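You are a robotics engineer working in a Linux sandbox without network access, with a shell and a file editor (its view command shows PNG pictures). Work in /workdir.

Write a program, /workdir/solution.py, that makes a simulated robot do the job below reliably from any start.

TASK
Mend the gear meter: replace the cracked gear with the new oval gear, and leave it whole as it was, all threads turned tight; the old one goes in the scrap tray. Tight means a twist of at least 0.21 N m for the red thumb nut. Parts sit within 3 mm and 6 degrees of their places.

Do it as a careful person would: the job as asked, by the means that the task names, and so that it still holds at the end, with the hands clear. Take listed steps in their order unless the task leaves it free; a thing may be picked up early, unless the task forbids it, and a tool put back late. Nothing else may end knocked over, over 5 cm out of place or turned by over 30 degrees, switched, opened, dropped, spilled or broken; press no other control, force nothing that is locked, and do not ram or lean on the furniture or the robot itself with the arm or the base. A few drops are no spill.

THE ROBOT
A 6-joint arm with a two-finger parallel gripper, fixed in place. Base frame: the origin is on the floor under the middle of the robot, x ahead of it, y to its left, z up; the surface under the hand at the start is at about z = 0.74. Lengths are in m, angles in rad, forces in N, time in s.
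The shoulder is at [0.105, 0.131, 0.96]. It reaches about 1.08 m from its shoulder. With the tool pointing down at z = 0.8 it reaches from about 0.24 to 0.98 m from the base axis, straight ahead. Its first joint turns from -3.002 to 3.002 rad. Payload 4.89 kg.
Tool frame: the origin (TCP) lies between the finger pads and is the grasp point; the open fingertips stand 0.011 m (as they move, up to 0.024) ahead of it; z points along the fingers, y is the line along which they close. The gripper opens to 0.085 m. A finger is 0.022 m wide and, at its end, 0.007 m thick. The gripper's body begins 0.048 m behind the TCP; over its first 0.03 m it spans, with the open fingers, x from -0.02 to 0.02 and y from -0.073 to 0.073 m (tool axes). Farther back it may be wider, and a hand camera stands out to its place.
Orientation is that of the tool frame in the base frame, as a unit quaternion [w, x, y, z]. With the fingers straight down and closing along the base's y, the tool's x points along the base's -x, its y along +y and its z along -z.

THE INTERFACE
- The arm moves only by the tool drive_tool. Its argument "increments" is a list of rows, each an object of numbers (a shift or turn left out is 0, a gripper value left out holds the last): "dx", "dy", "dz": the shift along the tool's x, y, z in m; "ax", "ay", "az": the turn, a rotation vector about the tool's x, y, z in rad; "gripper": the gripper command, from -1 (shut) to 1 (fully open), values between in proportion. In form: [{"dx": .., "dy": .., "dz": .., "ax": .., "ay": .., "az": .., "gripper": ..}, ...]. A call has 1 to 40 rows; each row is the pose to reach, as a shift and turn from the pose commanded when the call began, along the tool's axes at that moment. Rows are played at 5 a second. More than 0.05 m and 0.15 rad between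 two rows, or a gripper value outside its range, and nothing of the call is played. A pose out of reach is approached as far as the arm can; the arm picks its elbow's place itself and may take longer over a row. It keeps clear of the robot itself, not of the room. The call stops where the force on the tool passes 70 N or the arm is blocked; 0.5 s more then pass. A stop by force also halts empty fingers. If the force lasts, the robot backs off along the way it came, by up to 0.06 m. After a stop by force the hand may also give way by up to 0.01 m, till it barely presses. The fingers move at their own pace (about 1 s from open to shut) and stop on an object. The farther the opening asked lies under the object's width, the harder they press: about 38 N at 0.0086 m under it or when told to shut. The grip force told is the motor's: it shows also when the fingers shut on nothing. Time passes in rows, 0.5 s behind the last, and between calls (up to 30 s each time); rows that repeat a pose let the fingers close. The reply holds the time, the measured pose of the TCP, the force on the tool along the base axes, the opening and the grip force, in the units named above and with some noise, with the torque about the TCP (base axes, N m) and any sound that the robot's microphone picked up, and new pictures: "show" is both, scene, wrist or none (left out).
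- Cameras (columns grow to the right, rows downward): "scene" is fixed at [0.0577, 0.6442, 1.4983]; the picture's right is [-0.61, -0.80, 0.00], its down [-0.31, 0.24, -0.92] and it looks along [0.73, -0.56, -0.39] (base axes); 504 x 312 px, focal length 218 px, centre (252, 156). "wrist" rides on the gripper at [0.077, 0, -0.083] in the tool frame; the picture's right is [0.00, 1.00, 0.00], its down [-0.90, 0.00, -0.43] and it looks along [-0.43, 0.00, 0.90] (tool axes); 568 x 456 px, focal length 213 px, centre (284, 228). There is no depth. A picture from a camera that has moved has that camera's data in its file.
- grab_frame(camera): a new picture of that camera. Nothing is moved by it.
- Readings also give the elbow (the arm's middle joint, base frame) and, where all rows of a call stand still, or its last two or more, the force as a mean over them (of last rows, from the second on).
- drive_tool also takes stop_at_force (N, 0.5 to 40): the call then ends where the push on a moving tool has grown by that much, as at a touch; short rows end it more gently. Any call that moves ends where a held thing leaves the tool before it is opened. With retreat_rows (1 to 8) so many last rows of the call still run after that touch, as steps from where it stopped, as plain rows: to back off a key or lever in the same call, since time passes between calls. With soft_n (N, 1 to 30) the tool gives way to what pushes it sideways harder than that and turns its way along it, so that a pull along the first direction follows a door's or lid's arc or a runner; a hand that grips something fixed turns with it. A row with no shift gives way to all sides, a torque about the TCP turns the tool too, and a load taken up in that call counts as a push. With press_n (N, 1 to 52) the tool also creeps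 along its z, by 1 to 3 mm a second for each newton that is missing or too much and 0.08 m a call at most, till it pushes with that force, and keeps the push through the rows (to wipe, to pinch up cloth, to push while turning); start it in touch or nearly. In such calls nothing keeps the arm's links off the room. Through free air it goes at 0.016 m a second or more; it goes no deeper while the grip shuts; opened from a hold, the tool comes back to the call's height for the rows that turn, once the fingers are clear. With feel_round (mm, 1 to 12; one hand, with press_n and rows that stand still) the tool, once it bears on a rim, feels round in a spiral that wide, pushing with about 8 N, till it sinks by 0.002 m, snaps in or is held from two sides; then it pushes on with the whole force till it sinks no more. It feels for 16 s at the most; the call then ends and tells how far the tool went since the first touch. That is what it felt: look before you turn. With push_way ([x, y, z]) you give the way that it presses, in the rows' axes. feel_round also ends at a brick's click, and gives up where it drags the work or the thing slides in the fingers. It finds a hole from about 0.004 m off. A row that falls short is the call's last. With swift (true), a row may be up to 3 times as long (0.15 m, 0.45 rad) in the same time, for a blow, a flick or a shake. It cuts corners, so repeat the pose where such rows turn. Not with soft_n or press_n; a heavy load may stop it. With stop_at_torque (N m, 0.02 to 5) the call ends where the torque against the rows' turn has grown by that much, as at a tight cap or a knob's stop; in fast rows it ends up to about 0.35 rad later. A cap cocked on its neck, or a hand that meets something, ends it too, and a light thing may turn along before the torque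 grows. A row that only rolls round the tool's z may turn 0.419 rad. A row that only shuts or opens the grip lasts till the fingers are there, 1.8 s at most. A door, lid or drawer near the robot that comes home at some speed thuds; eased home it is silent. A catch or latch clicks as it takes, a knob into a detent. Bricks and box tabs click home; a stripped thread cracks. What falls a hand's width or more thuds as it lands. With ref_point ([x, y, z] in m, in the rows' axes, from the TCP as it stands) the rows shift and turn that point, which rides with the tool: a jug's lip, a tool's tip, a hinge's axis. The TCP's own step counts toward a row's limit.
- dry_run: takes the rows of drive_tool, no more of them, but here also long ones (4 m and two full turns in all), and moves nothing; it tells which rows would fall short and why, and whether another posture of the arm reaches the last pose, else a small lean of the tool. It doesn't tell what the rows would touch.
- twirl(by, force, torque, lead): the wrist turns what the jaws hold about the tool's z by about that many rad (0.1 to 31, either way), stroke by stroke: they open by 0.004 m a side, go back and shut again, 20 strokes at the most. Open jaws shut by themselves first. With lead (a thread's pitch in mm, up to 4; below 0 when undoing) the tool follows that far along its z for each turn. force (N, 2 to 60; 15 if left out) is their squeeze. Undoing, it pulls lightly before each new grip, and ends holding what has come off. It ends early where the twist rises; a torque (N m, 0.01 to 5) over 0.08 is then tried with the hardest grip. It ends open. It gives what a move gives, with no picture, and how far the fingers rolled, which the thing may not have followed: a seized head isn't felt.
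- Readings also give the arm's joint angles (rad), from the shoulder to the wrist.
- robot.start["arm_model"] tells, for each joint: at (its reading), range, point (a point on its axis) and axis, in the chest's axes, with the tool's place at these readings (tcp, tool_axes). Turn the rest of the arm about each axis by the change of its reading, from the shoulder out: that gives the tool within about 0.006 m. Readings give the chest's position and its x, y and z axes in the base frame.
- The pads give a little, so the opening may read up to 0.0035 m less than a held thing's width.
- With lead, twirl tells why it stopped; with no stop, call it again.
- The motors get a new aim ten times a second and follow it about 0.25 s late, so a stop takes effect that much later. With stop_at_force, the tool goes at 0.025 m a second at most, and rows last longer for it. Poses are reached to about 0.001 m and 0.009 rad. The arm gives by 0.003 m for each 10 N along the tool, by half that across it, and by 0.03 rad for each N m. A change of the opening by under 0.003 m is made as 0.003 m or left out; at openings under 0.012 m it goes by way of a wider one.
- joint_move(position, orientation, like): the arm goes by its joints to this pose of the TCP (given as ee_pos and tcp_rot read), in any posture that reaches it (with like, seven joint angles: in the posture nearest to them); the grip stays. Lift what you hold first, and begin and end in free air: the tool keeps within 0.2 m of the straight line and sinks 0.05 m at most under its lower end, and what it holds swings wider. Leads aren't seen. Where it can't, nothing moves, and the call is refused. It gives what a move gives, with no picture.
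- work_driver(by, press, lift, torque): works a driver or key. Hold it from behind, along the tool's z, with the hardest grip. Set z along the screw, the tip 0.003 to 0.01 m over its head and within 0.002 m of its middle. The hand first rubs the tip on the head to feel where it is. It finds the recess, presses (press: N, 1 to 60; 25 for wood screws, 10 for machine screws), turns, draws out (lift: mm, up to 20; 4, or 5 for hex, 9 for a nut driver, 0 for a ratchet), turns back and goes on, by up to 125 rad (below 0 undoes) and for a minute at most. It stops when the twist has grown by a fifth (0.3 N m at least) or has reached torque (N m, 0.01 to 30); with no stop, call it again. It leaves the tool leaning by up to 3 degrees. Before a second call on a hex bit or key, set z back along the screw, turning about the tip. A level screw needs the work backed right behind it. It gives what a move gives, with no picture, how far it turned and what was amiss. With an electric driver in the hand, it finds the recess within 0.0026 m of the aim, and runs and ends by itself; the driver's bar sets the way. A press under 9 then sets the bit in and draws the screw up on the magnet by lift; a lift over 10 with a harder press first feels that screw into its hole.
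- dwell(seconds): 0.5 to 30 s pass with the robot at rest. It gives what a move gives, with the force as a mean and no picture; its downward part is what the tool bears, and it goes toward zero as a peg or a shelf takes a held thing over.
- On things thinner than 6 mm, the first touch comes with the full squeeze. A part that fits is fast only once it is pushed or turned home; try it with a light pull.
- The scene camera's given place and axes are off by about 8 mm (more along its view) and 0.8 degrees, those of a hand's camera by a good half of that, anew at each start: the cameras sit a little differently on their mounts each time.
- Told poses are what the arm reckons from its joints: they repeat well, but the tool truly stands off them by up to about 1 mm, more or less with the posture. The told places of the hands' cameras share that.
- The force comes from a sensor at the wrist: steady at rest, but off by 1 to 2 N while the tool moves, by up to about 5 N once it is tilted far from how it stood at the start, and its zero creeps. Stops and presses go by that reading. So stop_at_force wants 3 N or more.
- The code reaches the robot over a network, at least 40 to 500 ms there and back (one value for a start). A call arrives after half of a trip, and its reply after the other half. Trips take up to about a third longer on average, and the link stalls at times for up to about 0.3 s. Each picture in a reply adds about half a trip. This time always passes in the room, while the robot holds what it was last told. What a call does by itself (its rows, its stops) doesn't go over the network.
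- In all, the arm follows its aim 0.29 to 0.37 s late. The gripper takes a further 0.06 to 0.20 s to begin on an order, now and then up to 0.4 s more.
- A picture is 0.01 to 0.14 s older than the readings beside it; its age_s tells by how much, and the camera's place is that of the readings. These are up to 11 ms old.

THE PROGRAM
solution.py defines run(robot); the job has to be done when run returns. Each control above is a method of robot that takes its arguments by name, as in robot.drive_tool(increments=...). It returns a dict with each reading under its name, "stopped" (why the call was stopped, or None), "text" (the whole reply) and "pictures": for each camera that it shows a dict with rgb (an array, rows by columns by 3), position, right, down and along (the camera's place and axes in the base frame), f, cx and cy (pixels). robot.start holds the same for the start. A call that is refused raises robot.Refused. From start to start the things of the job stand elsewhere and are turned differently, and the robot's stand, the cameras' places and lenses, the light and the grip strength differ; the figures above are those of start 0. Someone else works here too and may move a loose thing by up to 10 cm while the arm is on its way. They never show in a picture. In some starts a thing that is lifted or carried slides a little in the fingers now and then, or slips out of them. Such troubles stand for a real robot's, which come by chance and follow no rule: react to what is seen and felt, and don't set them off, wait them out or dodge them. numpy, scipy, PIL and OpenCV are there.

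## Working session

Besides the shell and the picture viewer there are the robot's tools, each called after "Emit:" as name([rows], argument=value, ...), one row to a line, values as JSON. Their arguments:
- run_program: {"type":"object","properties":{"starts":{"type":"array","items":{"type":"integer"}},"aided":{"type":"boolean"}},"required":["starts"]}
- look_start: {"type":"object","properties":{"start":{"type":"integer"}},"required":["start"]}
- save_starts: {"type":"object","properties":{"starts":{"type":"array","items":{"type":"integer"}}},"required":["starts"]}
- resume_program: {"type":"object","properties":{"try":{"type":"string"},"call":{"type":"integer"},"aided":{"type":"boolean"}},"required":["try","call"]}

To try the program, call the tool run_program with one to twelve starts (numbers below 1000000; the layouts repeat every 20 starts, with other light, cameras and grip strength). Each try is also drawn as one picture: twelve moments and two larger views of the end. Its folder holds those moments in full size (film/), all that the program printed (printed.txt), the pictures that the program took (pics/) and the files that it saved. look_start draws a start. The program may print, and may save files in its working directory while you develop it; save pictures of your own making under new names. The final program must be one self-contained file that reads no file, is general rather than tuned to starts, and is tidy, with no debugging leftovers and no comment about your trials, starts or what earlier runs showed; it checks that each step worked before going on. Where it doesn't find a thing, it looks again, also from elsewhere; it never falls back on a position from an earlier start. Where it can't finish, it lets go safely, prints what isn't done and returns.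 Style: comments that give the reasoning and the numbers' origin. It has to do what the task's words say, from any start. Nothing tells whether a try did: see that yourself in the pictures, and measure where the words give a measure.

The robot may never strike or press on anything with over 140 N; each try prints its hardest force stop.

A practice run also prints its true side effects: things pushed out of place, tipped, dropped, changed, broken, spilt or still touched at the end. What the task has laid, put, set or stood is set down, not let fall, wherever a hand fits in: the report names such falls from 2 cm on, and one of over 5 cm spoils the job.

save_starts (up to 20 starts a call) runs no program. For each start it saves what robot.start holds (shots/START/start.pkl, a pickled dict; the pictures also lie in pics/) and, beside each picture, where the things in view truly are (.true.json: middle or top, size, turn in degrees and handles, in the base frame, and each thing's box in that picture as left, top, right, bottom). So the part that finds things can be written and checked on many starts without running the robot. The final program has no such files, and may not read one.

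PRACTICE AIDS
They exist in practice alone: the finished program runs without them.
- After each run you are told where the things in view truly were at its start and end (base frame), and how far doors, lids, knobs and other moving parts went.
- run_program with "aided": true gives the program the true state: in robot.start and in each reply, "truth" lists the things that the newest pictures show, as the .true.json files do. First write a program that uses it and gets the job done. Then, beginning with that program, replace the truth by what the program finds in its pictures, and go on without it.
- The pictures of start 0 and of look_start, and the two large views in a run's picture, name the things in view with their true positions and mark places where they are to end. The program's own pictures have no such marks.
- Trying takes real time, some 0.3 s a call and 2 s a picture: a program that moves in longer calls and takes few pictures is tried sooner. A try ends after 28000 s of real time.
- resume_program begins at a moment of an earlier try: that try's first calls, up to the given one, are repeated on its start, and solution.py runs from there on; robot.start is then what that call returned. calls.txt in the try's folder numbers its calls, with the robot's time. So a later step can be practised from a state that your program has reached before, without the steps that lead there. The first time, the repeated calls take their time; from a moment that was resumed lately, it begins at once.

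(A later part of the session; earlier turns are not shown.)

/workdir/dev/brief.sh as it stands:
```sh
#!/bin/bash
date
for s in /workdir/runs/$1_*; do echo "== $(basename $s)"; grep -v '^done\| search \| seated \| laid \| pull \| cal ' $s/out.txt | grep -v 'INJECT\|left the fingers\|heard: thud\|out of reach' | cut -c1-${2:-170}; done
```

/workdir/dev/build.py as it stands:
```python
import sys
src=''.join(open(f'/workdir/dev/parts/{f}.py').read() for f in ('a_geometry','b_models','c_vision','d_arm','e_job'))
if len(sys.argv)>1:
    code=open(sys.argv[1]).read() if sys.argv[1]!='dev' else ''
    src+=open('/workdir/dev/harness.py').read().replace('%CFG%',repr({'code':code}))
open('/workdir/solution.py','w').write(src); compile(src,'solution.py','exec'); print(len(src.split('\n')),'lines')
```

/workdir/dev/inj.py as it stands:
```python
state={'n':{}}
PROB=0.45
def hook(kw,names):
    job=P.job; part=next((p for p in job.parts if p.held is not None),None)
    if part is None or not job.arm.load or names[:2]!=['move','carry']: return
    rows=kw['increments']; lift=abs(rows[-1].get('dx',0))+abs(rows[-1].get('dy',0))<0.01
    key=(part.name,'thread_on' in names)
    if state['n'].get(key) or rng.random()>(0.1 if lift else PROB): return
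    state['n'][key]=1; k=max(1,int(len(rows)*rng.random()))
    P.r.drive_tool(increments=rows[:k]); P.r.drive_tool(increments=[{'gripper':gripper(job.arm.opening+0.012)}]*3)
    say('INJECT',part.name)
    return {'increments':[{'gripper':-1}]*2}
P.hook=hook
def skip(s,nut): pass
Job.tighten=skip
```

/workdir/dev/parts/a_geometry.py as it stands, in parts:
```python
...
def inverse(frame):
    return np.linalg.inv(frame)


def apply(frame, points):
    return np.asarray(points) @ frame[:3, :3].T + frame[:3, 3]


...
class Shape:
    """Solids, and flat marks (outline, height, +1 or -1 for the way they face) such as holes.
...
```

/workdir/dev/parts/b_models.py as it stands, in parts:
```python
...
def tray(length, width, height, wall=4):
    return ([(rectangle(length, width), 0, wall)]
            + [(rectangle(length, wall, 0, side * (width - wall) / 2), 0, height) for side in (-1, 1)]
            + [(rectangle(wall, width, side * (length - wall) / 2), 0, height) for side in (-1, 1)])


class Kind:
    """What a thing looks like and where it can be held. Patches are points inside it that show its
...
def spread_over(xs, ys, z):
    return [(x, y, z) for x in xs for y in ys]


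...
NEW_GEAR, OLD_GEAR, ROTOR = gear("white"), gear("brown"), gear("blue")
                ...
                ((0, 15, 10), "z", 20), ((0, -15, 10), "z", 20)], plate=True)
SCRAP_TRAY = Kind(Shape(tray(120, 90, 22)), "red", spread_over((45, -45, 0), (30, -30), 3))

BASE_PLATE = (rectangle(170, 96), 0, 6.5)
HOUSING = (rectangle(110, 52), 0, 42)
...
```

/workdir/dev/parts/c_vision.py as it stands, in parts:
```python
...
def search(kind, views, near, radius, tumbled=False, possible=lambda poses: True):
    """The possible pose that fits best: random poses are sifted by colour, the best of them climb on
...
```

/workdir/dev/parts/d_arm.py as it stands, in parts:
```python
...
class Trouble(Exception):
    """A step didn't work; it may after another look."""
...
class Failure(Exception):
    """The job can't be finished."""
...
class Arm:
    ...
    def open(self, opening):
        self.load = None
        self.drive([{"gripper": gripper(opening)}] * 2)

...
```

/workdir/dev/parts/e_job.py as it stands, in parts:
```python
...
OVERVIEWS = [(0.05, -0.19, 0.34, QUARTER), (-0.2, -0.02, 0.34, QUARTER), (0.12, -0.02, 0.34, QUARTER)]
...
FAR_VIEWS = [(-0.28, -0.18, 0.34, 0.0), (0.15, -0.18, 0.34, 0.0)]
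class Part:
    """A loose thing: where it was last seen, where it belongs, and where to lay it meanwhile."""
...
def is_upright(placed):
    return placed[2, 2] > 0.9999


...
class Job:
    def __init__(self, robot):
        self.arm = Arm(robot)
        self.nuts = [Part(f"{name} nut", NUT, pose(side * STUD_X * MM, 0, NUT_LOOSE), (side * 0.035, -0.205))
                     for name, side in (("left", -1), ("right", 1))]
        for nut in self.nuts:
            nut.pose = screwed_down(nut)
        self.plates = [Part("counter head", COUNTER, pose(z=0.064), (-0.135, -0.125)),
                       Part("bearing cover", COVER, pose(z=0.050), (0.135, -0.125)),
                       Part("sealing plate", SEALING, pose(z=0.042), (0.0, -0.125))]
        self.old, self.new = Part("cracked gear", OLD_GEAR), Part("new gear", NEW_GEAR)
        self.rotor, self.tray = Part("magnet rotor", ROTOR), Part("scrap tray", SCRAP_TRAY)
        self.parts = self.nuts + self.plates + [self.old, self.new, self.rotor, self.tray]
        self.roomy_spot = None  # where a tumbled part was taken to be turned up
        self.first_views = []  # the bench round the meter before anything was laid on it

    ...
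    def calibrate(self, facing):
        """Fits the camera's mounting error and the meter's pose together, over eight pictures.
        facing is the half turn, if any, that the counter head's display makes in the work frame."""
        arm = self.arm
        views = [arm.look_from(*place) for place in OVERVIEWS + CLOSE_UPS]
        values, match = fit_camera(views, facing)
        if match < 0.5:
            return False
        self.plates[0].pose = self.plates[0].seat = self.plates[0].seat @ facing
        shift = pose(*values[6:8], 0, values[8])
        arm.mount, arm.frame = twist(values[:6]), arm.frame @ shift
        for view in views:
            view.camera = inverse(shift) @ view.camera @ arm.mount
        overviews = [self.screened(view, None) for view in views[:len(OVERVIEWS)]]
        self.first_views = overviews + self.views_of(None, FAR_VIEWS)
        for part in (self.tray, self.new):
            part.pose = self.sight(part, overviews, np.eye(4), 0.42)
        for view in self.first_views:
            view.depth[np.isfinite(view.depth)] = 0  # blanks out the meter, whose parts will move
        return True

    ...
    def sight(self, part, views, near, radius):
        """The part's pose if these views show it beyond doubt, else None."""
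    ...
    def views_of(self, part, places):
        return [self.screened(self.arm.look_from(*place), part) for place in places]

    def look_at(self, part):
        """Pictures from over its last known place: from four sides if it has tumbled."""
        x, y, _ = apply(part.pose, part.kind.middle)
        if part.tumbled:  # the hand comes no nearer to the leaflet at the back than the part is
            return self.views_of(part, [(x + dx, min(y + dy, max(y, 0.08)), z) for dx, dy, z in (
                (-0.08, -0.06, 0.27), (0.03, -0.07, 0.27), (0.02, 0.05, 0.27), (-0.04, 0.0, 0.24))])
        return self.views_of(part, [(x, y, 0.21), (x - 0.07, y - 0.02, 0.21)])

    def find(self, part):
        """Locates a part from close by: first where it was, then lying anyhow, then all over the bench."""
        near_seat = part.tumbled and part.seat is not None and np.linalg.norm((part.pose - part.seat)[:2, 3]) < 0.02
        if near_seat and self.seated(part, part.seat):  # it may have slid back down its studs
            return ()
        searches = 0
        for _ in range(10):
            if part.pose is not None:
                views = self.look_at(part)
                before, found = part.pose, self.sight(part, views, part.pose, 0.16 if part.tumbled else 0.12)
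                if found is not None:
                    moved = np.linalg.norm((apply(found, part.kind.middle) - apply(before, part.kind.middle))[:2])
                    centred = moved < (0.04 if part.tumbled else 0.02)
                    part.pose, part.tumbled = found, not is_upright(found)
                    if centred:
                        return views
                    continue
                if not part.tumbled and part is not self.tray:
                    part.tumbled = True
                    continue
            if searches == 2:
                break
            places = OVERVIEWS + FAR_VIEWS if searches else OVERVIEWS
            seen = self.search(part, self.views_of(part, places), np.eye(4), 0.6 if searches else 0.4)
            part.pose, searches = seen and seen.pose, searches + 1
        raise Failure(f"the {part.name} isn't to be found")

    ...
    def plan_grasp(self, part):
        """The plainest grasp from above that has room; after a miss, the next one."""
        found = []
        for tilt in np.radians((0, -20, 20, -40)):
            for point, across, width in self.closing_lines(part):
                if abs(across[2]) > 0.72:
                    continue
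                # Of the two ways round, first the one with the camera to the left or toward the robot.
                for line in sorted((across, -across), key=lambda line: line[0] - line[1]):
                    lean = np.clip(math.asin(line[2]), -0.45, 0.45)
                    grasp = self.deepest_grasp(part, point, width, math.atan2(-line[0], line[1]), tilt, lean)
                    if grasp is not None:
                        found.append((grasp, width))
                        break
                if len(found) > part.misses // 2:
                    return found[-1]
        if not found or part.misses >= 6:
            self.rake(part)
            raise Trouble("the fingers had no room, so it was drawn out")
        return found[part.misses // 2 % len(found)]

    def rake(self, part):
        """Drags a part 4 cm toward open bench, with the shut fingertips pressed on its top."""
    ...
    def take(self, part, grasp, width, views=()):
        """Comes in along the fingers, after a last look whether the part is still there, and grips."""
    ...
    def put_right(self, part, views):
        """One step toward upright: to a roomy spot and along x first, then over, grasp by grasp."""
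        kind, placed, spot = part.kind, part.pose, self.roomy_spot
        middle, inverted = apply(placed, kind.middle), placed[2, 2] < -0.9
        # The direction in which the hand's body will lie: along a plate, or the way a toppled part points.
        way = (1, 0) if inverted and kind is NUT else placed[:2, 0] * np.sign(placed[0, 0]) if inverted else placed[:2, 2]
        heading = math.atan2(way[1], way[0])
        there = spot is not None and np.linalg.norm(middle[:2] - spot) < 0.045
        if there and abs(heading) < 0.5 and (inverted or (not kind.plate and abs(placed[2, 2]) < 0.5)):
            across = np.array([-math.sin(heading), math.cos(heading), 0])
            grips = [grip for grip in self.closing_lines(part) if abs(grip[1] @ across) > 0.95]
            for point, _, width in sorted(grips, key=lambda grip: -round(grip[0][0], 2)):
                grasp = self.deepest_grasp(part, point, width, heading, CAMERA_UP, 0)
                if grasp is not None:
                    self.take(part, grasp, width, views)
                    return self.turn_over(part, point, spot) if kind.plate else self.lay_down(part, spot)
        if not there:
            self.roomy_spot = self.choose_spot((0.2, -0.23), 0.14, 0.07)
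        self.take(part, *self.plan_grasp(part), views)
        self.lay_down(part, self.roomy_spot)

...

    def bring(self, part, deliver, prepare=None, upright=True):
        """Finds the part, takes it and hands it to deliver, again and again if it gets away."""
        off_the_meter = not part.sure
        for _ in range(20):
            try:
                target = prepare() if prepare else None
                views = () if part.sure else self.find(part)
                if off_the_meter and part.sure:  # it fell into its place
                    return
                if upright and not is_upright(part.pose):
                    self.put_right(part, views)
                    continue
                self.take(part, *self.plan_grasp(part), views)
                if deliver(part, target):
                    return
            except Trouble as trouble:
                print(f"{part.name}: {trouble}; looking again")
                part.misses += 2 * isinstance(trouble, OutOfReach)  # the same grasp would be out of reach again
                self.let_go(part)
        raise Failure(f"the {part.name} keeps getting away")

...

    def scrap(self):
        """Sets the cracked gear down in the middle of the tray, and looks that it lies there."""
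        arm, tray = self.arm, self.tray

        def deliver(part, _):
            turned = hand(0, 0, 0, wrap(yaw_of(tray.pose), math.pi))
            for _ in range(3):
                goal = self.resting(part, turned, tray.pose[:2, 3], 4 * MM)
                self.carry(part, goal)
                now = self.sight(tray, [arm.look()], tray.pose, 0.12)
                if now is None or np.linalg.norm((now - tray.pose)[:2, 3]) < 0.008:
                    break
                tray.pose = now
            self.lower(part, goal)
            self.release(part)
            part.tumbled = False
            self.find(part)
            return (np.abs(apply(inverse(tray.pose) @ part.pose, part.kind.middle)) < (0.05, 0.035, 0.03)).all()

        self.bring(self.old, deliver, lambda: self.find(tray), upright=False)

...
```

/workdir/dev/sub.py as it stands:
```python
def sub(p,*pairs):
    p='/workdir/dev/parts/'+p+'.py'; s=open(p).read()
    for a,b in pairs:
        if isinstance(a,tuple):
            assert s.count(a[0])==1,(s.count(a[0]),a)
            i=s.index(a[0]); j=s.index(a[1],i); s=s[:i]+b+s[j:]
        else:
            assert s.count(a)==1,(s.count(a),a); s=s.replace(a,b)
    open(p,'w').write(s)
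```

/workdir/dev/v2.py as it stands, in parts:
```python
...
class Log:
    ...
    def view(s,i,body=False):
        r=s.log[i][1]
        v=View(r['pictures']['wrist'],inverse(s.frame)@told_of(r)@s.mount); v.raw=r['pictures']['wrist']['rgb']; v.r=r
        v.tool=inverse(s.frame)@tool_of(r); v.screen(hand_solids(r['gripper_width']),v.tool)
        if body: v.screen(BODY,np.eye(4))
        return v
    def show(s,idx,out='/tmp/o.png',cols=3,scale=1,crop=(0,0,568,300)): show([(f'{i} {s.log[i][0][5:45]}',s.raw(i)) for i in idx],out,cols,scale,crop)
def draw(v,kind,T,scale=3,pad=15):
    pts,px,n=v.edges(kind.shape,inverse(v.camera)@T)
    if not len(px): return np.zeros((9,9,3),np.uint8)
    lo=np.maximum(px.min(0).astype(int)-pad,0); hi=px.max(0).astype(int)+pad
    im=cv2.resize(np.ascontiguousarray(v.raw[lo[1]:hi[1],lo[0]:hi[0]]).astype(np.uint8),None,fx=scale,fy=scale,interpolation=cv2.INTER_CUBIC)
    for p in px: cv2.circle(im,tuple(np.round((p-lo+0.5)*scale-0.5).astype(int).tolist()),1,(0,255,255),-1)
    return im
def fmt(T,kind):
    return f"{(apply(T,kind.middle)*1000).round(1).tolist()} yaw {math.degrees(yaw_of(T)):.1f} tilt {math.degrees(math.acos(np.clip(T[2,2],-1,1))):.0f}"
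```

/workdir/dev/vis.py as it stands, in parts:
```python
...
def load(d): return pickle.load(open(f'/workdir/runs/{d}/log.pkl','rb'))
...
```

```bash
cd /workdir; f() { grep -v "^done\|thud\|text\|looking again" $1 | sed 's/  */ /g' | cut -c1-100; }; f runs/024_start401/out.txt | sed -n '/INJECT cracked/,$p' | grep -v "search red [12]" | head -64; echo 405; f runs/024_start405/out.txt | grep -A9 "INJECT cracked"; grep -B1 -A3 "lower<deliver" runs/024_start405/trace.txt | cut -c1-150 | head
```

```text
 262 INJECT cracked gear
 265 LOST cracked gear [215.4, 46.3, 113.9] yaw 0.1 tilt 1
 277 search brown 4 T [212.4, 74.1, 14.6] yaw 5.5 tilt 89 m0.79 c0.98 e0.134
 283 LOST cracked gear [212.4, 74.1, 14.6] yaw 5.5 tilt 89
 300 search brown 4 T [226.7, 38.5, 15.2] yaw -175.3 tilt 95 m0.79 c0.98 e0.141
 306 LOST cracked gear [226.7, 38.5, 15.2] yaw -175.3 tilt 95
 323 search brown 4 T [240.3, 3.5, 14.5] yaw -174.7 tilt 91 m0.79 c0.97 e0.144
 329 LOST cracked gear [240.3, 3.5, 14.5] yaw -174.7 tilt 91
 346 search brown 4 T [253.9, -32.3, 15.2] yaw -175.6 tilt 97 m0.73 c0.98 e0.119
 352 LOST cracked gear [253.9, -32.3, 15.2] yaw -175.6 tilt 97
 365 search brown 4 T [252.7, -30.7, 15.0] yaw -174.7 tilt 90 m0.81 c0.98 e0.146
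 371 LOST cracked gear [252.7, -30.7, 15.0] yaw -174.7 tilt 90
 388 search brown 4 T [266.9, -65.2, 14.4] yaw -174.7 tilt 91 m0.81 c0.96 e0.151
 395 LOST cracked gear [266.9, -65.2, 14.4] yaw -174.7 tilt 91
 408 search brown 4 T [265.9, -65.1, 15.2] yaw -176.4 tilt 91 m0.80 c0.98 e0.138
 415 LOST cracked gear [265.9, -65.1, 15.2] yaw -176.4 tilt 91
 428 search brown 4 T [265.3, -65.9, 14.3] yaw -177.9 tilt 90 m0.81 c0.98 e0.147
 436 LOST cracked gear [265.3, -65.9, 14.3] yaw -177.9 tilt 90
 449 search brown 4 T [264.0, -65.6, 15.0] yaw 179.6 tilt 90 m0.81 c0.97 e0.144
 456 LOST cracked gear [264.0, -65.6, 15.0] yaw 179.6 tilt 90
 469 search brown 4 T [263.0, -66.1, 14.6] yaw -1.5 tilt 90 m0.80 c0.98 e0.143
 487 search brown 2 [266.4, -84.2, 17.5] yaw -88.3 tilt 0 m0.59 c1.00 e0.082
 493 search white 2 [-115.2, -135.3, 19.3] yaw -0.5 tilt 0 m0.69 c0.89 e0.098
 500 INJECT new gear
 503 LOST new gear [-114.9, -135.1, 81.9] yaw -0.8 tilt 0
 511 search white 4 T [-114.9, -135.1, 14.6] yaw 4.0 tilt 1 m0.78 c0.91 e0.152
 530 seated new gear [-0.1, 0.0, -0.2, -0.0, -0.0, -0.8] m0.71 c0.77
 534 seated magnet rotor [-0.2, 0.1, -0.8, -0.0, -0.0, -7.8] m0.71 c1.00
 538 seated new gear [-0.2, -0.1, -0.0, 0.0, -0.0, -16.7] m0.71 c0.77
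 544 search green 2 [133.8, -231.5, 4.2] yaw 0.1 tilt 0 m0.83 c1.00 e0.234
 564 seated sealing plate [0.4, -0.5, 0.2, -2.0, -5.0, 0.6] m0.85 c1.00
 570 search grey 2 [133.4, -126.2, 9.2] yaw -179.8 tilt 0 m0.80 c1.00 e0.186
 575 INJECT bearing cover
 578 LOST bearing cover [134.1, -125.6, 73.2] yaw -0.0 tilt 0
 586 search grey 4 T [135.3, -126.6, 6.9] yaw -0.3 tilt 0 m0.85 c1.00 e0.232
 605 seated bearing cover [-0.9, -0.2, 0.8, -3.0, 11.3, 1.5] m0.87 c1.00
 611 search dark 2 [-218.3, -126.3, 11.7] yaw 0.3 tilt 0 m0.79 c1.00 e0.214
 630 seated counter head [0.2, 0.2, -0.2, 3.3, 0.1, 2.8] m0.88 c1.00
 643 INJECT left nut
 646 LOST left nut [-42.4, -33.6, 107.1] yaw -0.2 tilt 0
 654 search red 4 T None
 660 search red 3 T [204.3, -61.9, 28.4] yaw -21.8 tilt 117 m0.66 c0.68 e0.079
 668 search red 4 T [320.0, -107.5, 25.4] yaw -94.5 tilt 124 m0.59 c1.00 e0.089
 676 search red 4 T [456.0, 25.1, 22.5] yaw 89.9 tilt 67 m0.58 c0.90 e0.060
 686 search red 4 T [462.2, 37.1, 15.7] yaw 97.0 tilt 92 m0.54 c0.98 e0.075
 694 LOST left nut [462.2, 37.1, 15.7] yaw 97.0 tilt 92
 705 search red 4 T [462.6, 36.1, 16.8] yaw 92.8 tilt 89 m0.54 c0.97 e0.076
 718 laid left nut False [202.2, -230.0, 16.9] yaw 89.6 tilt 90
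 727 search red 4 T [318.1, -82.4, 27.5] yaw -83.1 tilt 124 m0.62 c1.00 e0.108
 735 search red 4 T [243.8, -235.7, 6.2] yaw 53.0 tilt 72 m0.64 c0.98 e0.077
 743 search red 4 T [320.7, -109.9, 29.5] yaw -87.9 tilt 75 m0.55 c0.85 e0.078
 751 search red 4 T [285.2, -45.1, 33.0] yaw -116.0 tilt 71 m0.50 c0.87 e0.063
 757 search red 3 T [203.9, -100.2, 30.6] yaw 95.4 tilt 73 m0.63 c1.00 e0.069
 765 search red 4 T [243.8, -235.2, 7.2] yaw 49.0 tilt 57 m0.69 c1.00 e0.118
 773 search red 4 T [320.9, -108.5, 29.0] yaw -88.2 tilt 118 m0.58 c1.00 e0.093
 781 search red 4 T [327.4, -105.3, 11.2] yaw -89.8 tilt 86 m0.58 c1.00 e0.071
 789 LOST left nut [327.4, -105.3, 11.2] yaw -89.8 tilt 86
 798 search red 4 T [366.2, -94.6, 14.4] yaw -91.0 tilt 109 m0.55 c0.97 e0.076
 806 search red 4 T [347.0, -140.1, 13.9] yaw -178.0 tilt 93 m0.57 c0.71 e0.088
 814 search red 4 T [363.5, -87.4, 10.5] yaw -89.7 tilt 89 m0.57 c1.00 e0.084
 822 search red 4 T [314.2, -54.1, 20.5] yaw -0.8 tilt 110 m0.52 c1.00 e0.062
 828 search red 3 T [238.6, -104.1, 26.1] yaw -96.1 tilt 66 m0.63 c1.00 e0.079
 836 search red 4 T [243.6, -235.9, 6.4] yaw 51.0 tilt 62 m0.67 c1.00 e0.112
 844 search red 4 T [266.2, -143.3, 7.3] yaw 7.9 tilt 62 m0.55 c0.98 e0.072
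405
 306 INJECT cracked gear
 309 LOST cracked gear [23.3, 8.3, 114.5] yaw -0.0 tilt 0
 313 search red 2 [214.5, 49.5, 13.5] yaw 179.9 tilt 0 m0.67 c1.00 e0.120
 321 search brown 4 T [-25.5, 111.7, 9.9] yaw -12.2 tilt 61 m0.60 c1.00 e0.083
 329 search brown 4 T [-22.5, 111.0, 11.5] yaw 44.0 tilt 84 m0.61 c1.00 e0.079
 339 search red 1 [217.9, 49.8, 11.8] yaw -179.9 tilt 0 m0.73 c0.89 e0.161
 344 LOST cracked gear [214.4, 49.9, 15.2] yaw -72.1 tilt 85
 349 search red 2 [214.5, 49.8, 11.8] yaw -179.9 tilt 0 m0.73 c1.00 e0.143
 357 search brown 4 T [210.7, 56.5, 14.5] yaw -177.4 tilt 90 m0.79 c0.96 e0.131
 365 search red 1 [218.2, 46.2, 11.8] yaw 0.1 tilt 0 m0.67 c0.93 e0.118
339 917 look<deliver<bring<scrap [229.0, 49.5, 133.8] h-0 t0 F[0.3, 0.5, 0.3] w16.3  PIC83
340 919 move<lower<deliver<bring [229.1, 49.5, 63.7] h-0 t0 F[0.5, 0.6, 0.7] w16.3 
341 924 feel<lower<deliver<bring [228.6, 49.2, 29.8] h-0 t0 F[-1.1, 0.8, 3.8] w16.3 
342 926 feel<let_go<bring<scrap [228.6, 49.4, 29.8] h-0 t0 F[0.0, 0.6, 1.4] w16.3 stopped in row 3: the force on the tool changed by
343 927 open<let_go<bring<scrap [228.6, 49.4, 29.8] h-0 t0 F[-0.2, 0.7, 0.5] w28.4 
344 932 feel<let_go<bring<scrap [228.4, 49.5, 64.3] h-0 t0 F[0.4, 0.3, 0.8] w28.4 
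--
365 974 look<deliver<bring<scrap [229.4, 50.2, 72.3] h1 t0 F[0.8, 0.7, 0.5] w12.8  PIC91
366 976 move<lower<deliver<bring [229.0, 49.5, 56.3] h-0 t0 F[0.9, 0.9, 0.4] w12.8 
367 980 feel<lower<deliver<bring [229.4, 50.6, 30.4] h-0 t0 F[1.1, 0.1, 1.0] w12.8 stopped in row 17: the force on the tool changed b
```

```bash
cd /workdir; cat > /tmp/a.py <<'E'
import glob,re,os,numpy as np
rows={}
for d in sorted(glob.glob('/workdir/runs/0[12]*')):
    if not os.path.exists(d+'/out.txt'): continue
    L=open(d+'/out.txt').read().split('\n'); cal=None
    L=[l for l in L if ' text ' not in l and 'HOLD' not in l]
    for i,l in enumerate(L):
        m=re.search(r' cal \[.*\] (\S+) \[',l)
        if m: cal=float(m[1])
        m=re.match(r'\s+(\d+) search (\w+) ([24]) (T?) \[(.*)\] yaw (\S+) tilt (\d+) m(\S+) c(\S+) e(\S+)',l)
        if m and cal and re.search(r'(laid|seated|INJECT) ',L[i+1]) and '401' not in d:
            rows.setdefault((m[2],m[4]),[]).append((float(m[8]),float(m[10]),float(m[9]),float(m[8])/cal,cal))
for k,v in sorted(rows.items()):
    v=np.array(v); print(k,len(v),'m',np.sort(v[:,0])[:4],'e',np.sort(v[:,1])[:4],'c',np.sort(v[:,2])[:2],'m/cal',np.sort(v[:,3])[:3].round(2),'cal',v[:,4].min())
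E
python3 /tmp/a.py
```

```text
('dark', '') 40 m [0.67 0.69 0.69 0.7 ] e [0.153 0.163 0.165 0.168] c [1. 1.] m/cal [0.89 0.9  0.93] cal 0.67
('dark', 'T') 24 m [0.68 0.69 0.69 0.69] e [0.175 0.175 0.176 0.182] c [0.78 0.9 ] m/cal [0.86 0.88 0.99] cal 0.67
('green', '') 41 m [0.67 0.69 0.7  0.72] e [0.159 0.167 0.174 0.183] c [1. 1.] m/cal [0.85 0.85 0.94] cal 0.67
('green', 'T') 33 m [0.73 0.76 0.78 0.82] e [0.208 0.226 0.228 0.236] c [1. 1.] m/cal [1.02 1.04 1.04] cal 0.67
('grey', '') 46 m [0.73 0.75 0.77 0.77] e [0.157 0.168 0.173 0.173] c [1. 1.] m/cal [0.93 0.95 0.96] cal 0.67
('grey', 'T') 37 m [0.61 0.73 0.73 0.77] e [0.136 0.176 0.18  0.198] c [1. 1.] m/cal [0.91 0.96 0.99] cal 0.67
('red', '') 108 m [0.57 0.61 0.62 0.62] e [0.071 0.083 0.097 0.102] c [1. 1.] m/cal [0.75 0.76 0.78] cal 0.67
('red', 'T') 74 m [0.54 0.56 0.65 0.66] e [0.077 0.084 0.119 0.12 ] c [0.83 0.99] m/cal [0.66 0.68 0.91] cal 0.67
('white', '') 42 m [0.6  0.61 0.62 0.63] e [0.074 0.077 0.079 0.082] c [0.79 0.84] m/cal [0.78 0.8  0.81] cal 0.67
('white', 'T') 42 m [0.69 0.7  0.72 0.72] e [0.111 0.117 0.12  0.123] c [0.78 0.8 ] m/cal [0.88 0.89 0.89] cal 0.67
```

```bash
cd /workdir; python3 - <<'E'
import json,glob
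s=set()
for f in glob.glob('shots/*/pics/*.true.json')+glob.glob('shots/*/*.true.json'):
    d=json.load(open(f))
    for t in (d if isinstance(d,list) else d.get('things',d.values())):
        if isinstance(t,dict) and 'tray' in t.get('name',''): s.add((t['name'],str(t.get('size'))))
print(s)
E
cat > /tmp/a.py <<'E'
exec(open('/workdir/dev/v2.py').read())
import glob,os
for size in ((100,80,10,3),(100,80,10,4)):
  G=Kind(Shape(tray(*size)),"green",spread_over((35,-35,0),(25,-25),3))
  for name in ('024_start401','023_start306','022_start302','022_start314','024_start417'):
    L=Log(name); vs=[L.view(i,True) for i in (2,3,4)]
    r=search(G,vs,np.eye(4),0.42); print(size,name,r and (fmt(r.pose,G),round(r.match,2),round(r.colour,2),round(r.evidence/3/len(G.shape.points),3)))
show([('',draw(v,G,r.pose,4)) for v in vs],'/tmp/o.png',3)
E
python3 /tmp/a.py
```

```text
{('scrap tray', '[0.12, 0.09, 0.022]'), ('green spares tray', '[0.11, 0.084, 0.011]'), ('scrap tray', '[0.112, 0.082]')}
(100, 80, 10, 3) 024_start401 ('[-198.1, 47.6, 8.5] yaw 179.7 tilt 0', np.float64(0.71), np.float64(1.0), np.float64(0.186))
(100, 80, 10, 3) 023_start306 ('[-200.4, 51.8, 7.2] yaw 179.9 tilt 0', np.float64(0.63), np.float64(1.0), np.float64(0.147))
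(100, 80, 10, 3) 022_start302 ('[-232.4, -65.5, 5.6] yaw -174.9 tilt 0', np.float64(0.7), np.float64(0.81), np.float64(0.164))
(100, 80, 10, 3) 022_start314 ('[-206.5, -56.3, 7.9] yaw -31.7 tilt 0', np.float64(0.66), np.float64(1.0), np.float64(0.139))
(100, 80, 10, 3) 024_start417 ('[-199.4, 47.8, 6.6] yaw 180.0 tilt 0', np.float64(0.72), np.float64(1.0), np.float64(0.189))
(100, 80, 10, 4) 024_start401 ('[-205.5, 47.5, 5.3] yaw -0.2 tilt 0', np.float64(0.68), np.float64(1.0), np.float64(0.173))
(100, 80, 10, 4) 023_start306 ('[-201.9, 51.7, 5.3] yaw -0.2 tilt 0', np.float64(0.59), np.float64(1.0), np.float64(0.129))
(100, 80, 10, 4) 022_start302 ('[-232.2, -65.4, 5.6] yaw -175.1 tilt 0', np.float64(0.68), np.float64(0.81), np.float64(0.155))
(100, 80, 10, 4) 022_start314 ('[-207.3, -56.3, 6.5] yaw -31.9 tilt 0', np.float64(0.66), np.float64(1.0), np.float64(0.144))
(100, 80, 10, 4) 024_start417 ('[-203.2, 47.2, 8.5] yaw -180.0 tilt 0', np.float64(0.67), np.float64(1.0), np.float64(0.165))
```

```bash
cd /workdir; cat > /tmp/e.py <<'E'
exec(open('/workdir/dev/sub.py').read())
sub('b_models',
('''spread_over((45, -45, 0), (30, -30), 3))
''','''spread_over((45, -45, 0), (30, -30), 3))
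SPARES_TRAY = Kind(Shape(tray(110, 84, 11)), "green", spread_over((42, -42, 0), (28, -28), 3))
'''))
sub('e_job',
('''        self.parts = self.nuts + self.plates + [self.old, self.new, self.rotor, self.tray]
''','''        self.spares = Part("spares tray", SPARES_TRAY)  # only to be kept clear of
        self.parts = self.nuts + self.plates + [self.old, self.new, self.rotor, self.tray, self.spares]
'''),
('for part in (self.tray, self.new):','for part in (self.tray, self.spares, self.new):'),
(('        searches = 0\n','        raise Failure(f"the {part.name} isn\'t to be found")'),
'''        wide_searches, placed_closely = [(OVERVIEWS, 0.4), (OVERVIEWS + FAR_VIEWS, 0.6)], False
        for _ in range(10):
            if part.pose is not None:
                # Someone may shift it by 0.1 m, and a fall takes it farther; a fresh sighting is within 0.04 m.
                radius = 0.04 if placed_closely else 0.16 if part.tumbled else 0.12
                views = self.look_at(part)
                before, found = part.pose, self.sight(part, views, part.pose, radius)
                if found is not None:
                    moved = np.linalg.norm((apply(found, part.kind.middle) - apply(before, part.kind.middle))[:2])
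                    centred = moved < (0.04 if part.tumbled else 0.02)
                    part.pose, part.tumbled, placed_closely = found, not is_upright(found), True
                    if centred:
                        return views
                    continue
                if not part.tumbled and part is not self.tray:
                    part.tumbled, placed_closely = True, False
                    continue
            if not wide_searches:
                break
            places, radius = wide_searches.pop(0)
            seen = self.search(part, self.views_of(part, places), np.eye(4), radius)
            part.pose, placed_closely = seen and seen.pose, True
'''),
('''        """The plainest grasp from above that has room; after a miss, the next one."""''',
 '''        """The plainest grasp from above that has room, and its width; after two misses, the next one.
        None if there is none, or three have been tried."""'''),
('''        if not found or part.misses >= 6:
            self.rake(part)
            raise Trouble("the fingers had no room, so it was drawn out")
        return found[part.misses // 2 % len(found)]
''','''        return found[part.misses // 2 % len(found)] if found and part.misses < 6 else None

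    def pick_up(self, part, views):
        plan = self.plan_grasp(part)
        if plan is None:
            self.rake(part)
            raise Trouble("the fingers had no room, so it was drawn out")
        self.take(part, *plan, views)
'''),
('''                if len(found) > part.misses // 2:
''','''                if len(found) > part.misses // 2 and part.misses < 6:
'''),
('''        self.take(part, *self.plan_grasp(part), views)
        self.lay_down''','''        self.pick_up(part, views)
        self.lay_down'''),
('''                self.take(part, *self.plan_grasp(part), views)
''','''                self.pick_up(part, views)
'''),
('''                if upright and not is_upright(part.pose):
''','''                if part is self.old and self.scrapped() and (part.misses or self.plan_grasp(part) is None):
                    return  # prodding at it would only push the tray about
                if part is not self.old and not is_upright(part.pose):
'''),
('def bring(self, part, deliver, prepare=None, upright=True):','def bring(self, part, deliver, prepare=None):'),
('''lambda: self.find(tray), upright=False)''','''lambda: self.find(tray))'''),
('''            return (np.abs(apply(inverse(tray.pose) @ part.pose, part.kind.middle)) < (0.05, 0.035, 0.03)).all()
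''','''            return self.scrapped()
'''),
('''    def scrap(self):''','''    def scrapped(self):
        """Whether the cracked gear's middle is inside the tray's walls, and no higher than on its floor."""
        return (np.abs(apply(inverse(self.tray.pose) @ self.old.pose, OLD_GEAR.middle)) < (0.05, 0.035, 0.03)).all()

    def scrap(self):'''),
)
E
python3 /tmp/e.py; python3 dev/build.py; grep -n "def plan_grasp" -A28 dev/parts/e_job.py
```

```text
1461 lines
280:    def plan_grasp(self, part):
281-        """The plainest grasp from above that has room, and its width; after two misses, the next one.
282-        None if there is none, or three have been tried."""
283-        found = []
284-        for tilt in np.radians((0, -20, 20, -40)):
285-            for point, across, width in self.closing_lines(part):
286-                if abs(across[2]) > 0.72:
287-                    continue
288-                # Of the two ways round, first the one with the camera to the left or toward the robot.
289-                for line in sorted((across, -across), key=lambda line: line[0] - line[1]):
290-                    lean = np.clip(math.asin(line[2]), -0.45, 0.45)
291-                    grasp = self.deepest_grasp(part, point, width, math.atan2(-line[0], line[1]), tilt, lean)
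292-                    if grasp is not None:
293-                        found.append((grasp, width))
294-                        break
295-                if len(found) > part.misses // 2 and part.misses < 6:
296-                    return found[-1]
297-        return found[part.misses // 2 % len(found)] if found and part.misses < 6 else None
298-
299-    def pick_up(self, part, views):
300-        plan = self.plan_grasp(part)
301-        if plan is None:
302-            self.rake(part)
303-            raise Trouble("the fingers had no room, so it was drawn out")
304-        self.take(part, *plan, views)
305-
306-    def rake(self, part):
307-        """Drags a part 4 cm toward open bench, with the shut fingertips pressed on its top."""
308-        arm, solids = self.arm, part.kind.shape.solids
```

```bash
cd /workdir; cat > /tmp/e.py <<'E'
exec(open('/workdir/dev/sub.py').read())
sub('e_job',
('''        found = []
        for tilt in np.radians((0, -20, 20, -40)):''','''        found, turn = [], part.misses // 2
        if turn >= 3:
            return None
        for tilt in np.radians((0, -20, 20, -40)):'''),
('if len(found) > part.misses // 2 and part.misses < 6:','if len(found) > turn:'),
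('found[part.misses // 2 % len(found)] if found and part.misses < 6 else None','found[turn % len(found)] if found else None'))
E
python3 /tmp/e.py; sed -e "s/PROB=0.45/PROB=0.6/" -e "s/if part is None or not job.arm.load/if part is None or part.kind is NUT or not job.arm.load/" dev/inj.py > dev/inj2.py; python3 dev/build.py dev/inj2.py
```

```text
1518 lines
```

Emit:
run_program(starts=[501,502,504,508,510,514,516,519], aided=true)

```text
start 501: the program ran to its end; ended at 892 s after 411 calls; force stops 0; side effects: none; picture: runs/025_start501/film.png
truly, at the start (base frame, m): oval gear middle [0.585, 0.054, 0.755], turned -89.0 degrees; sealing plate middle [0.72, -0.06, 0.786], turned -90.0 degrees; bearing cover middle [0.72, -0.06, 0.797], turned -90.0 degrees; counter head middle [0.72, -0.06, 0.814], turned -90.0 degrees; red thumb nut middle [0.72, -0.015, 0.818], turned -90.0 degrees; red thumb nut middle [0.72, -0.105, 0.818], turned -90.0 degrees; scrap tray top [0.77, -0.275, 0.744], turned -90.0 degrees; red lead middle [0.651, -0.492, 0.743]; blue lead middle [0.652, -0.613, 0.743]; red plug middle [0.758, -0.46, 0.746], turned -90.0 degrees
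truly, at the end (base frame, m): sealing plate middle [0.72, -0.06, 0.786], turned -90.0 degrees; bearing cover middle [0.72, -0.059, 0.797], turned -90.0 degrees; counter head middle [0.72, -0.06, 0.814], turned -90.0 degrees; red thumb nut middle [0.72, -0.015, 0.825], turned 15.0 degrees; red thumb nut middle [0.72, -0.105, 0.825], turned 0.0 degrees; cracked gear middle [0.767, -0.275, 0.759], turned -90.0 degrees; scrap tray top [0.77, -0.275, 0.744], turned -90.0 degrees; scrap tray middle [0.77, -0.275, 0.751], turned -90.0 degrees; gear meter leaflet middle [0.957, -0.167, 0.873], turned -88.0 degrees; green spares tray middle [0.77, 0.145, 0.745], turned -90.0 degrees; spanner middle [0.46, 0.095, 0.744], turned -87.0 degrees; red plug middle [0.758, -0.46, 0.746], turned -90.0 degrees; red lead middle [0.651, -0.492, 0.743]

start 502: the program ran to its end; ended at 1523 s after 613 calls; force stops 0; side effects: none; picture: runs/025_start502/film.png
truly, at the start (base frame, m): oval gear middle [0.58, 0.163, 0.759], turned -51.0 degrees; sealing plate middle [0.62, -0.06, 0.786], turned -90.0 degrees; bearing cover middle [0.62, -0.06, 0.797], turned -90.0 degrees; counter head middle [0.62, -0.06, 0.814], turned -90.0 degrees; red thumb nut middle [0.62, -0.015, 0.818], turned -90.0 degrees; red thumb nut middle [0.62, -0.105, 0.818], turned -90.0 degrees; scrap tray top [0.67, -0.275, 0.744], turned -90.0 degrees; gear meter leaflet middle [0.861, 0.059, 0.873], turned -83.0 degrees; green spares tray middle [0.556, 0.177, 0.745], turned -85.0 degrees; spanner middle [0.36, 0.095, 0.744], turned -87.0 degrees; scrap tray middle [0.67, -0.275, 0.751], turned -90.0 degrees
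truly, at the end (base frame, m): sealing plate middle [0.62, -0.06, 0.786], turned -90.0 degrees; bearing cover middle [0.62, -0.06, 0.797], turned -90.0 degrees; counter head middle [0.62, -0.06, 0.814], turned -90.0 degrees; red thumb nut middle [0.62, -0.015, 0.825], turned 12.0 degrees; red thumb nut middle [0.62, -0.105, 0.825], turned 7.0 degrees; cracked gear middle [0.669, -0.276, 0.755], turned 180.0 degrees; scrap tray top [0.67, -0.275, 0.744], turned -90.0 degrees; scrap tray middle [0.67, -0.275, 0.751], turned -90.0 degrees; gear meter leaflet middle [0.861, 0.059, 0.873], turned -83.0 degrees; green spares tray middle [0.556, 0.177, 0.745], turned -85.0 degrees; spanner middle [0.36, 0.095, 0.744], turned -87.0 degrees; red plug middle [0.658, -0.46, 0.746], turned -90.0 degrees; red lead middle [0.551, -0.492, 0.743]

start 504: the program ran to its end; ended at 906 s after 381 calls; force stops 0; side effects: none; picture: runs/025_start504/film.png
truly, at the start (base frame, m): oval gear middle [0.707, -0.036, 0.755], turned 116.0 degrees; sealing plate middle [0.62, -0.11, 0.786], turned -90.0 degrees; bearing cover middle [0.62, -0.11, 0.797], turned -90.0 degrees; counter head middle [0.62, -0.11, 0.814], turned -90.0 degrees; red thumb nut middle [0.62, -0.065, 0.818], turned -90.0 degrees; red thumb nut middle [0.62, -0.155, 0.818], turned -90.0 degrees; scrap tray top [0.67, -0.325, 0.744], turned -90.0 degrees; scrap tray middle [0.67, -0.325, 0.751], turned -90.0 degrees; gear meter leaflet middle [0.891, -0.08, 0.873], turned -89.0 degrees; green spares tray middle [0.67, 0.095, 0.745], turned -90.0 degrees; spanner middle [0.36, 0.045, 0.744], turned -87.0 degrees
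truly, at the end (base frame, m): sealing plate middle [0.62, -0.11, 0.786], turned -90.0 degrees; bearing cover middle [0.621, -0.11, 0.797], turned -90.0 degrees; counter head middle [0.621, -0.11, 0.814], turned -90.0 degrees; red thumb nut middle [0.62, -0.065, 0.825], turned -75.0 degrees; red thumb nut middle [0.62, -0.155, 0.825], turned -64.0 degrees; cracked gear middle [0.67, -0.325, 0.759], turned -89.0 degrees; scrap tray top [0.67, -0.325, 0.744], turned -90.0 degrees; scrap tray middle [0.67, -0.325, 0.751], turned -90.0 degrees; gear meter leaflet middle [0.891, -0.08, 0.873], turned -89.0 degrees; green spares tray middle [0.67, 0.095, 0.745], turned -90.0 degrees; spanner middle [0.36, 0.045, 0.744], turned -87.0 degrees; red plug middle [0.658, -0.51, 0.746], turned -90.0 degrees; red lead middle [0.551, -0.542, 0.743]

start 508: the program ran to its end; ended at 1142 s after 487 calls; force stops 0; side effects: none; picture: runs/025_start508/film.png
truly, at the start (base frame, m): oval gear middle [0.855, 0.204, 0.755], turned 62.0 degrees; sealing plate middle [0.67, -0.01, 0.786], turned -90.0 degrees; bearing cover middle [0.67, -0.01, 0.797], turned -90.0 degrees; counter head middle [0.67, -0.01, 0.814], turned -90.0 degrees; red thumb nut middle [0.67, 0.035, 0.818], turned -90.0 degrees; red thumb nut middle [0.67, -0.055, 0.818], turned -90.0 degrees; scrap tray top [0.72, -0.225, 0.744], turned -90.0 degrees; green spares tray middle [0.72, 0.195, 0.745], turned -90.0 degrees; gear meter leaflet middle [0.921, -0.089, 0.873], turned -78.0 degrees; scrap tray middle [0.72, -0.225, 0.751], turned -90.0 degrees; spanner middle [0.41, 0.145, 0.744], turned -87.0 degrees
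truly, at the end (base frame, m): sealing plate middle [0.67, -0.01, 0.786], turned -90.0 degrees; bearing cover middle [0.671, -0.01, 0.797], turned -90.0 degrees; counter head middle [0.671, -0.009, 0.814], turned -90.0 degrees; red thumb nut middle [0.67, 0.035, 0.825], turned -15.0 degrees; red thumb nut middle [0.67, -0.055, 0.825], turned -8.0 degrees; cracked gear middle [0.721, -0.225, 0.759], turned -82.0 degrees; scrap tray top [0.72, -0.225, 0.744], turned -90.0 degrees; scrap tray middle [0.72, -0.225, 0.751], turned -90.0 degrees; gear meter leaflet middle [0.953, -0.081, 0.873], turned -86.0 degrees; green spares tray middle [0.72, 0.195, 0.745], turned -90.0 degrees; spanner middle [0.41, 0.145, 0.744], turned -87.0 degrees; red plug middle [0.708, -0.41, 0.746], turned -90.0 degrees; red lead middle [0.601, -0.442, 0.743]

start 510: the program ran to its end; ended at 982 s after 382 calls; force stops 0; side effects: none; picture: runs/025_start510/film.png
truly, at the start (base frame, m): oval gear middle [0.867, -0.179, 0.755], turned -145.0 degrees; sealing plate middle [0.77, -0.16, 0.786], turned -90.0 degrees; bearing cover middle [0.77, -0.16, 0.797], turned -90.0 degrees; counter head middle [0.77, -0.16, 0.814], turned -90.0 degrees; red thumb nut middle [0.77, -0.115, 0.818], turned -90.0 degrees; red thumb nut middle [0.77, -0.205, 0.818], turned -90.0 degrees; scrap tray top [0.774, -0.303, 0.744], turned 2.0 degrees; spanner middle [0.51, -0.005, 0.744], turned -87.0 degrees
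truly, at the end (base frame, m): oval gear middle [0.867, -0.179, 0.755], turned -145.0 degrees; magnet rotor middle [0.77, -0.176, 0.781], turned 0.0 degrees; sealing plate middle [0.545, -0.29, 0.744], turned -90.0 degrees; bearing cover middle [0.643, -0.294, 0.747], turned 90.0 degrees; counter head middle [0.645, -0.024, 0.75], turned 90.0 degrees; red thumb nut middle [0.565, -0.124, 0.748], turned -2.0 degrees; red thumb nut middle [0.564, -0.194, 0.748], turned -6.0 degrees; cracked gear middle [0.769, -0.15, 0.792], turned -163.0 degrees; scrap tray top [0.774, -0.303, 0.744], turned 2.0 degrees; scrap tray middle [0.774, -0.303, 0.751], turned 2.0 degrees; gear meter leaflet middle [1.031, -0.227, 0.873], turned -95.0 degrees; green spares tray middle [0.82, 0.045, 0.745], turned -90.0 degrees; spanner middle [0.51, -0.005, 0.744], turned -87.0 degrees; red plug middle [0.808, -0.56, 0.746], turned -90.0 degrees

start 514: the program ran to its end; ended at 1117 s after 498 calls; force stops 0; side effects: none; picture: runs/025_start514/film.png
truly, at the start (base frame, m): oval gear middle [0.525, 0.204, 0.755], turned -63.0 degrees; sealing plate middle [0.62, -0.06, 0.786], turned -90.0 degrees; bearing cover middle [0.62, -0.06, 0.797], turned -90.0 degrees; counter head middle [0.62, -0.06, 0.814], turned -90.0 degrees; red thumb nut middle [0.62, -0.015, 0.818], turned -90.0 degrees; red thumb nut middle [0.62, -0.105, 0.818], turned -90.0 degrees; scrap tray top [0.67, -0.275, 0.744], turned -90.0 degrees; green spares tray middle [0.565, 0.153, 0.745], turned -122.0 degrees; spanner middle [0.36, 0.095, 0.744], turned -87.0 degrees
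truly, at the end (base frame, m): sealing plate middle [0.62, -0.06, 0.786], turned -90.0 degrees; bearing cover middle [0.62, -0.06, 0.797], turned -90.0 degrees; counter head middle [0.62, -0.06, 0.814], turned -90.0 degrees; red thumb nut middle [0.62, -0.015, 0.825], turned -11.0 degrees; red thumb nut middle [0.62, -0.105, 0.825], turned -13.0 degrees; cracked gear middle [0.67, -0.275, 0.755], turned 0.0 degrees; scrap tray top [0.67, -0.275, 0.744], turned -90.0 degrees; scrap tray middle [0.67, -0.275, 0.751], turned -90.0 degrees; gear meter leaflet middle [0.847, 0.057, 0.873], turned -85.0 degrees; green spares tray middle [0.565, 0.153, 0.745], turned -122.0 degrees; spanner middle [0.36, 0.095, 0.744], turned -87.0 degrees; red plug middle [0.658, -0.46, 0.746], turned -90.0 degrees; red lead middle [0.551, -0.492, 0.743]

start 516: the program ran to its end; ended at 1039 s after 472 calls; force stops 0; side effects: none; picture: runs/025_start516/film.png
truly, at the start (base frame, m): oval gear middle [-0.019, 0.66, 0.755], turned -64.0 degrees; sealing plate middle [0.06, 0.57, 0.786], turned 0.0 degrees; bearing cover middle [0.06, 0.57, 0.797], turned 0.0 degrees; counter head middle [0.06, 0.57, 0.814], turned 0.0 degrees; red thumb nut middle [0.015, 0.57, 0.818], turned 0.0 degrees; red thumb nut middle [0.105, 0.57, 0.818], turned 0.0 degrees; scrap tray top [0.275, 0.62, 0.744], turned 0.0 degrees; green spares tray middle [-0.145, 0.62, 0.745], turned 0.0 degrees; gear meter leaflet middle [0.14, 0.841, 0.873], turned -7.0 degrees; scrap tray middle [0.275, 0.62, 0.751], turned 0.0 degrees; spanner middle [-0.095, 0.31, 0.744], turned 3.0 degrees
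truly, at the end (base frame, m): sealing plate middle [0.06, 0.57, 0.786], turned -1.0 degrees; bearing cover middle [0.06, 0.57, 0.797], turned 0.0 degrees; counter head middle [0.061, 0.57, 0.814], turned 0.0 degrees; red thumb nut middle [0.015, 0.57, 0.825], turned 73.0 degrees; red thumb nut middle [0.105, 0.57, 0.825], turned 70.0 degrees; cracked gear middle [0.275, 0.62, 0.759], turned 0.0 degrees; scrap tray top [0.275, 0.62, 0.744], turned 0.0 degrees; scrap tray middle [0.275, 0.62, 0.751], turned 0.0 degrees; gear meter leaflet middle [0.14, 0.841, 0.873], turned -7.0 degrees; green spares tray middle [-0.145, 0.62, 0.745], turned 0.0 degrees; spanner middle [-0.095, 0.31, 0.744], turned 3.0 degrees; red plug middle [0.46, 0.608, 0.746], turned 0.0 degrees; red lead middle [0.492, 0.501, 0.743]

start 519: the program ran to its end; ended at 1254 s after 586 calls; force stops 0; side effects: none; picture: runs/025_start519/film.png
truly, at the start (base frame, m): oval gear middle [0.754, 0.015, 0.755], turned -167.0 degrees; sealing plate middle [0.67, -0.06, 0.786], turned -90.0 degrees; bearing cover middle [0.67, -0.06, 0.797], turned -90.0 degrees; counter head middle [0.67, -0.06, 0.814], turned -90.0 degrees; red thumb nut middle [0.67, -0.015, 0.818], turned -90.0 degrees; red thumb nut middle [0.67, -0.105, 0.818], turned -90.0 degrees; scrap tray top [0.72, -0.275, 0.744], turned -90.0 degrees; spanner middle [0.41, 0.095, 0.744], turned -87.0 degrees; green spares tray middle [0.72, 0.145, 0.745], turned -90.0 degrees
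truly, at the end (base frame, m): sealing plate middle [0.67, -0.06, 0.786], turned -90.0 degrees; bearing cover middle [0.67, -0.06, 0.797], turned -90.0 degrees; counter head middle [0.67, -0.06, 0.814], turned -90.0 degrees; red thumb nut middle [0.67, -0.015, 0.825], turned 12.0 degrees; red thumb nut middle [0.67, -0.105, 0.825], turned 10.0 degrees; cracked gear middle [0.72, -0.275, 0.759], turned -87.0 degrees; scrap tray top [0.72, -0.275, 0.744], turned -90.0 degrees; scrap tray middle [0.72, -0.275, 0.751], turned -90.0 degrees; green spares tray middle [0.72, 0.145, 0.745], turned -90.0 degrees; gear meter leaflet middle [0.934, 0.07, 0.873], turned -100.0 degrees; spanner middle [0.41, 0.095, 0.744], turned -87.0 degrees; red plug middle [0.708, -0.46, 0.746], turned -90.0 degrees; red lead middle [0.601, -0.492, 0.743]
```

```bash
cd /workdir; python3 dev/build.py; dev/brief.sh 025 | grep -v "LOST" | uniq -c | head -70; grep -c INJECT runs/025*/out.txt | tr '\n' ' '; grep -h "search green 3 " runs/025*/out.txt
```

```text
1463 lines
      1 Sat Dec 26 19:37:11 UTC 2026
      1 == 025_start501
      1 right nut: it has been moved; looking again
      1 END 405 891.9
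      1 == 025_start502
      1 END 597 1522.9
      1 == 025_start504
      1     285 HOLD bearing cover True [ 0.  -0.  -5.3  0.   0.  -0. ]
      1 counter head: it has been moved; looking again
      1 END 379 906.1
      1 == 025_start508
      1 END 475 1141.6
      1 == 025_start510
      1     335 UNSEATED cracked gear [-0.7, -1.0, 0.2, 0.0, 0.0, -26.2] m0.36 c1.00
      1 Stopped, because the cracked gear isn't to be found. Not done: put the cracked gear in the scrap tray; fit the new gear; put back the sealing plate; put back the bearing 
      1 END 376 982.4
      1 == 025_start514
      1     408 text ['the tool went since the first touch: [-0.0005, 0.0007, -0.0175]']
      1 END 488 1116.9
      1 == 025_start516
      1 new gear: it has been moved; looking again
      1 END 462 1039.5
      1 == 025_start519
      1 bearing cover: it has been moved; looking again
      1 END 570 1253.9
runs/025_start501/out.txt:3 runs/025_start502/out.txt:8 runs/025_start504/out.txt:1 runs/025_start508/out.txt:6 runs/025_start510/out.txt:3 runs/025_start514/out.txt:5 runs/025_start516/out.txt:5 runs/025_start519/out.txt:8     24 search green 3  [-204.7, 49.6, 6.2] yaw -0.4 tilt 0 m0.67 c1.00 e0.168
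    24 search green 3  [-236.8, -64.1, 6.1] yaw -175.1 tilt 0 m0.71 c0.86 e0.156
    24 search green 3  [-204.1, 49.4, 6.2] yaw -0.1 tilt 0 m0.66 c1.00 e0.160
    24 search green 3  [-204.3, 49.4, 6.2] yaw -0.1 tilt 0 m0.68 c1.00 e0.174
    24 search green 3  [-206.1, 49.7, 5.8] yaw -0.2 tilt 0 m0.59 c1.00 e0.123
    24 search green 3  [-213.5, -56.4, 5.5] yaw 148.5 tilt 0 m0.57 c1.00 e0.106
    26 search green 3  [-205.3, 48.8, 5.8] yaw 179.9 tilt 0 m0.73 c1.00 e0.196
    24 search green 3  [-204.2, 49.5, 6.2] yaw -0.2 tilt 0 m0.65 c1.00 e0.158
```

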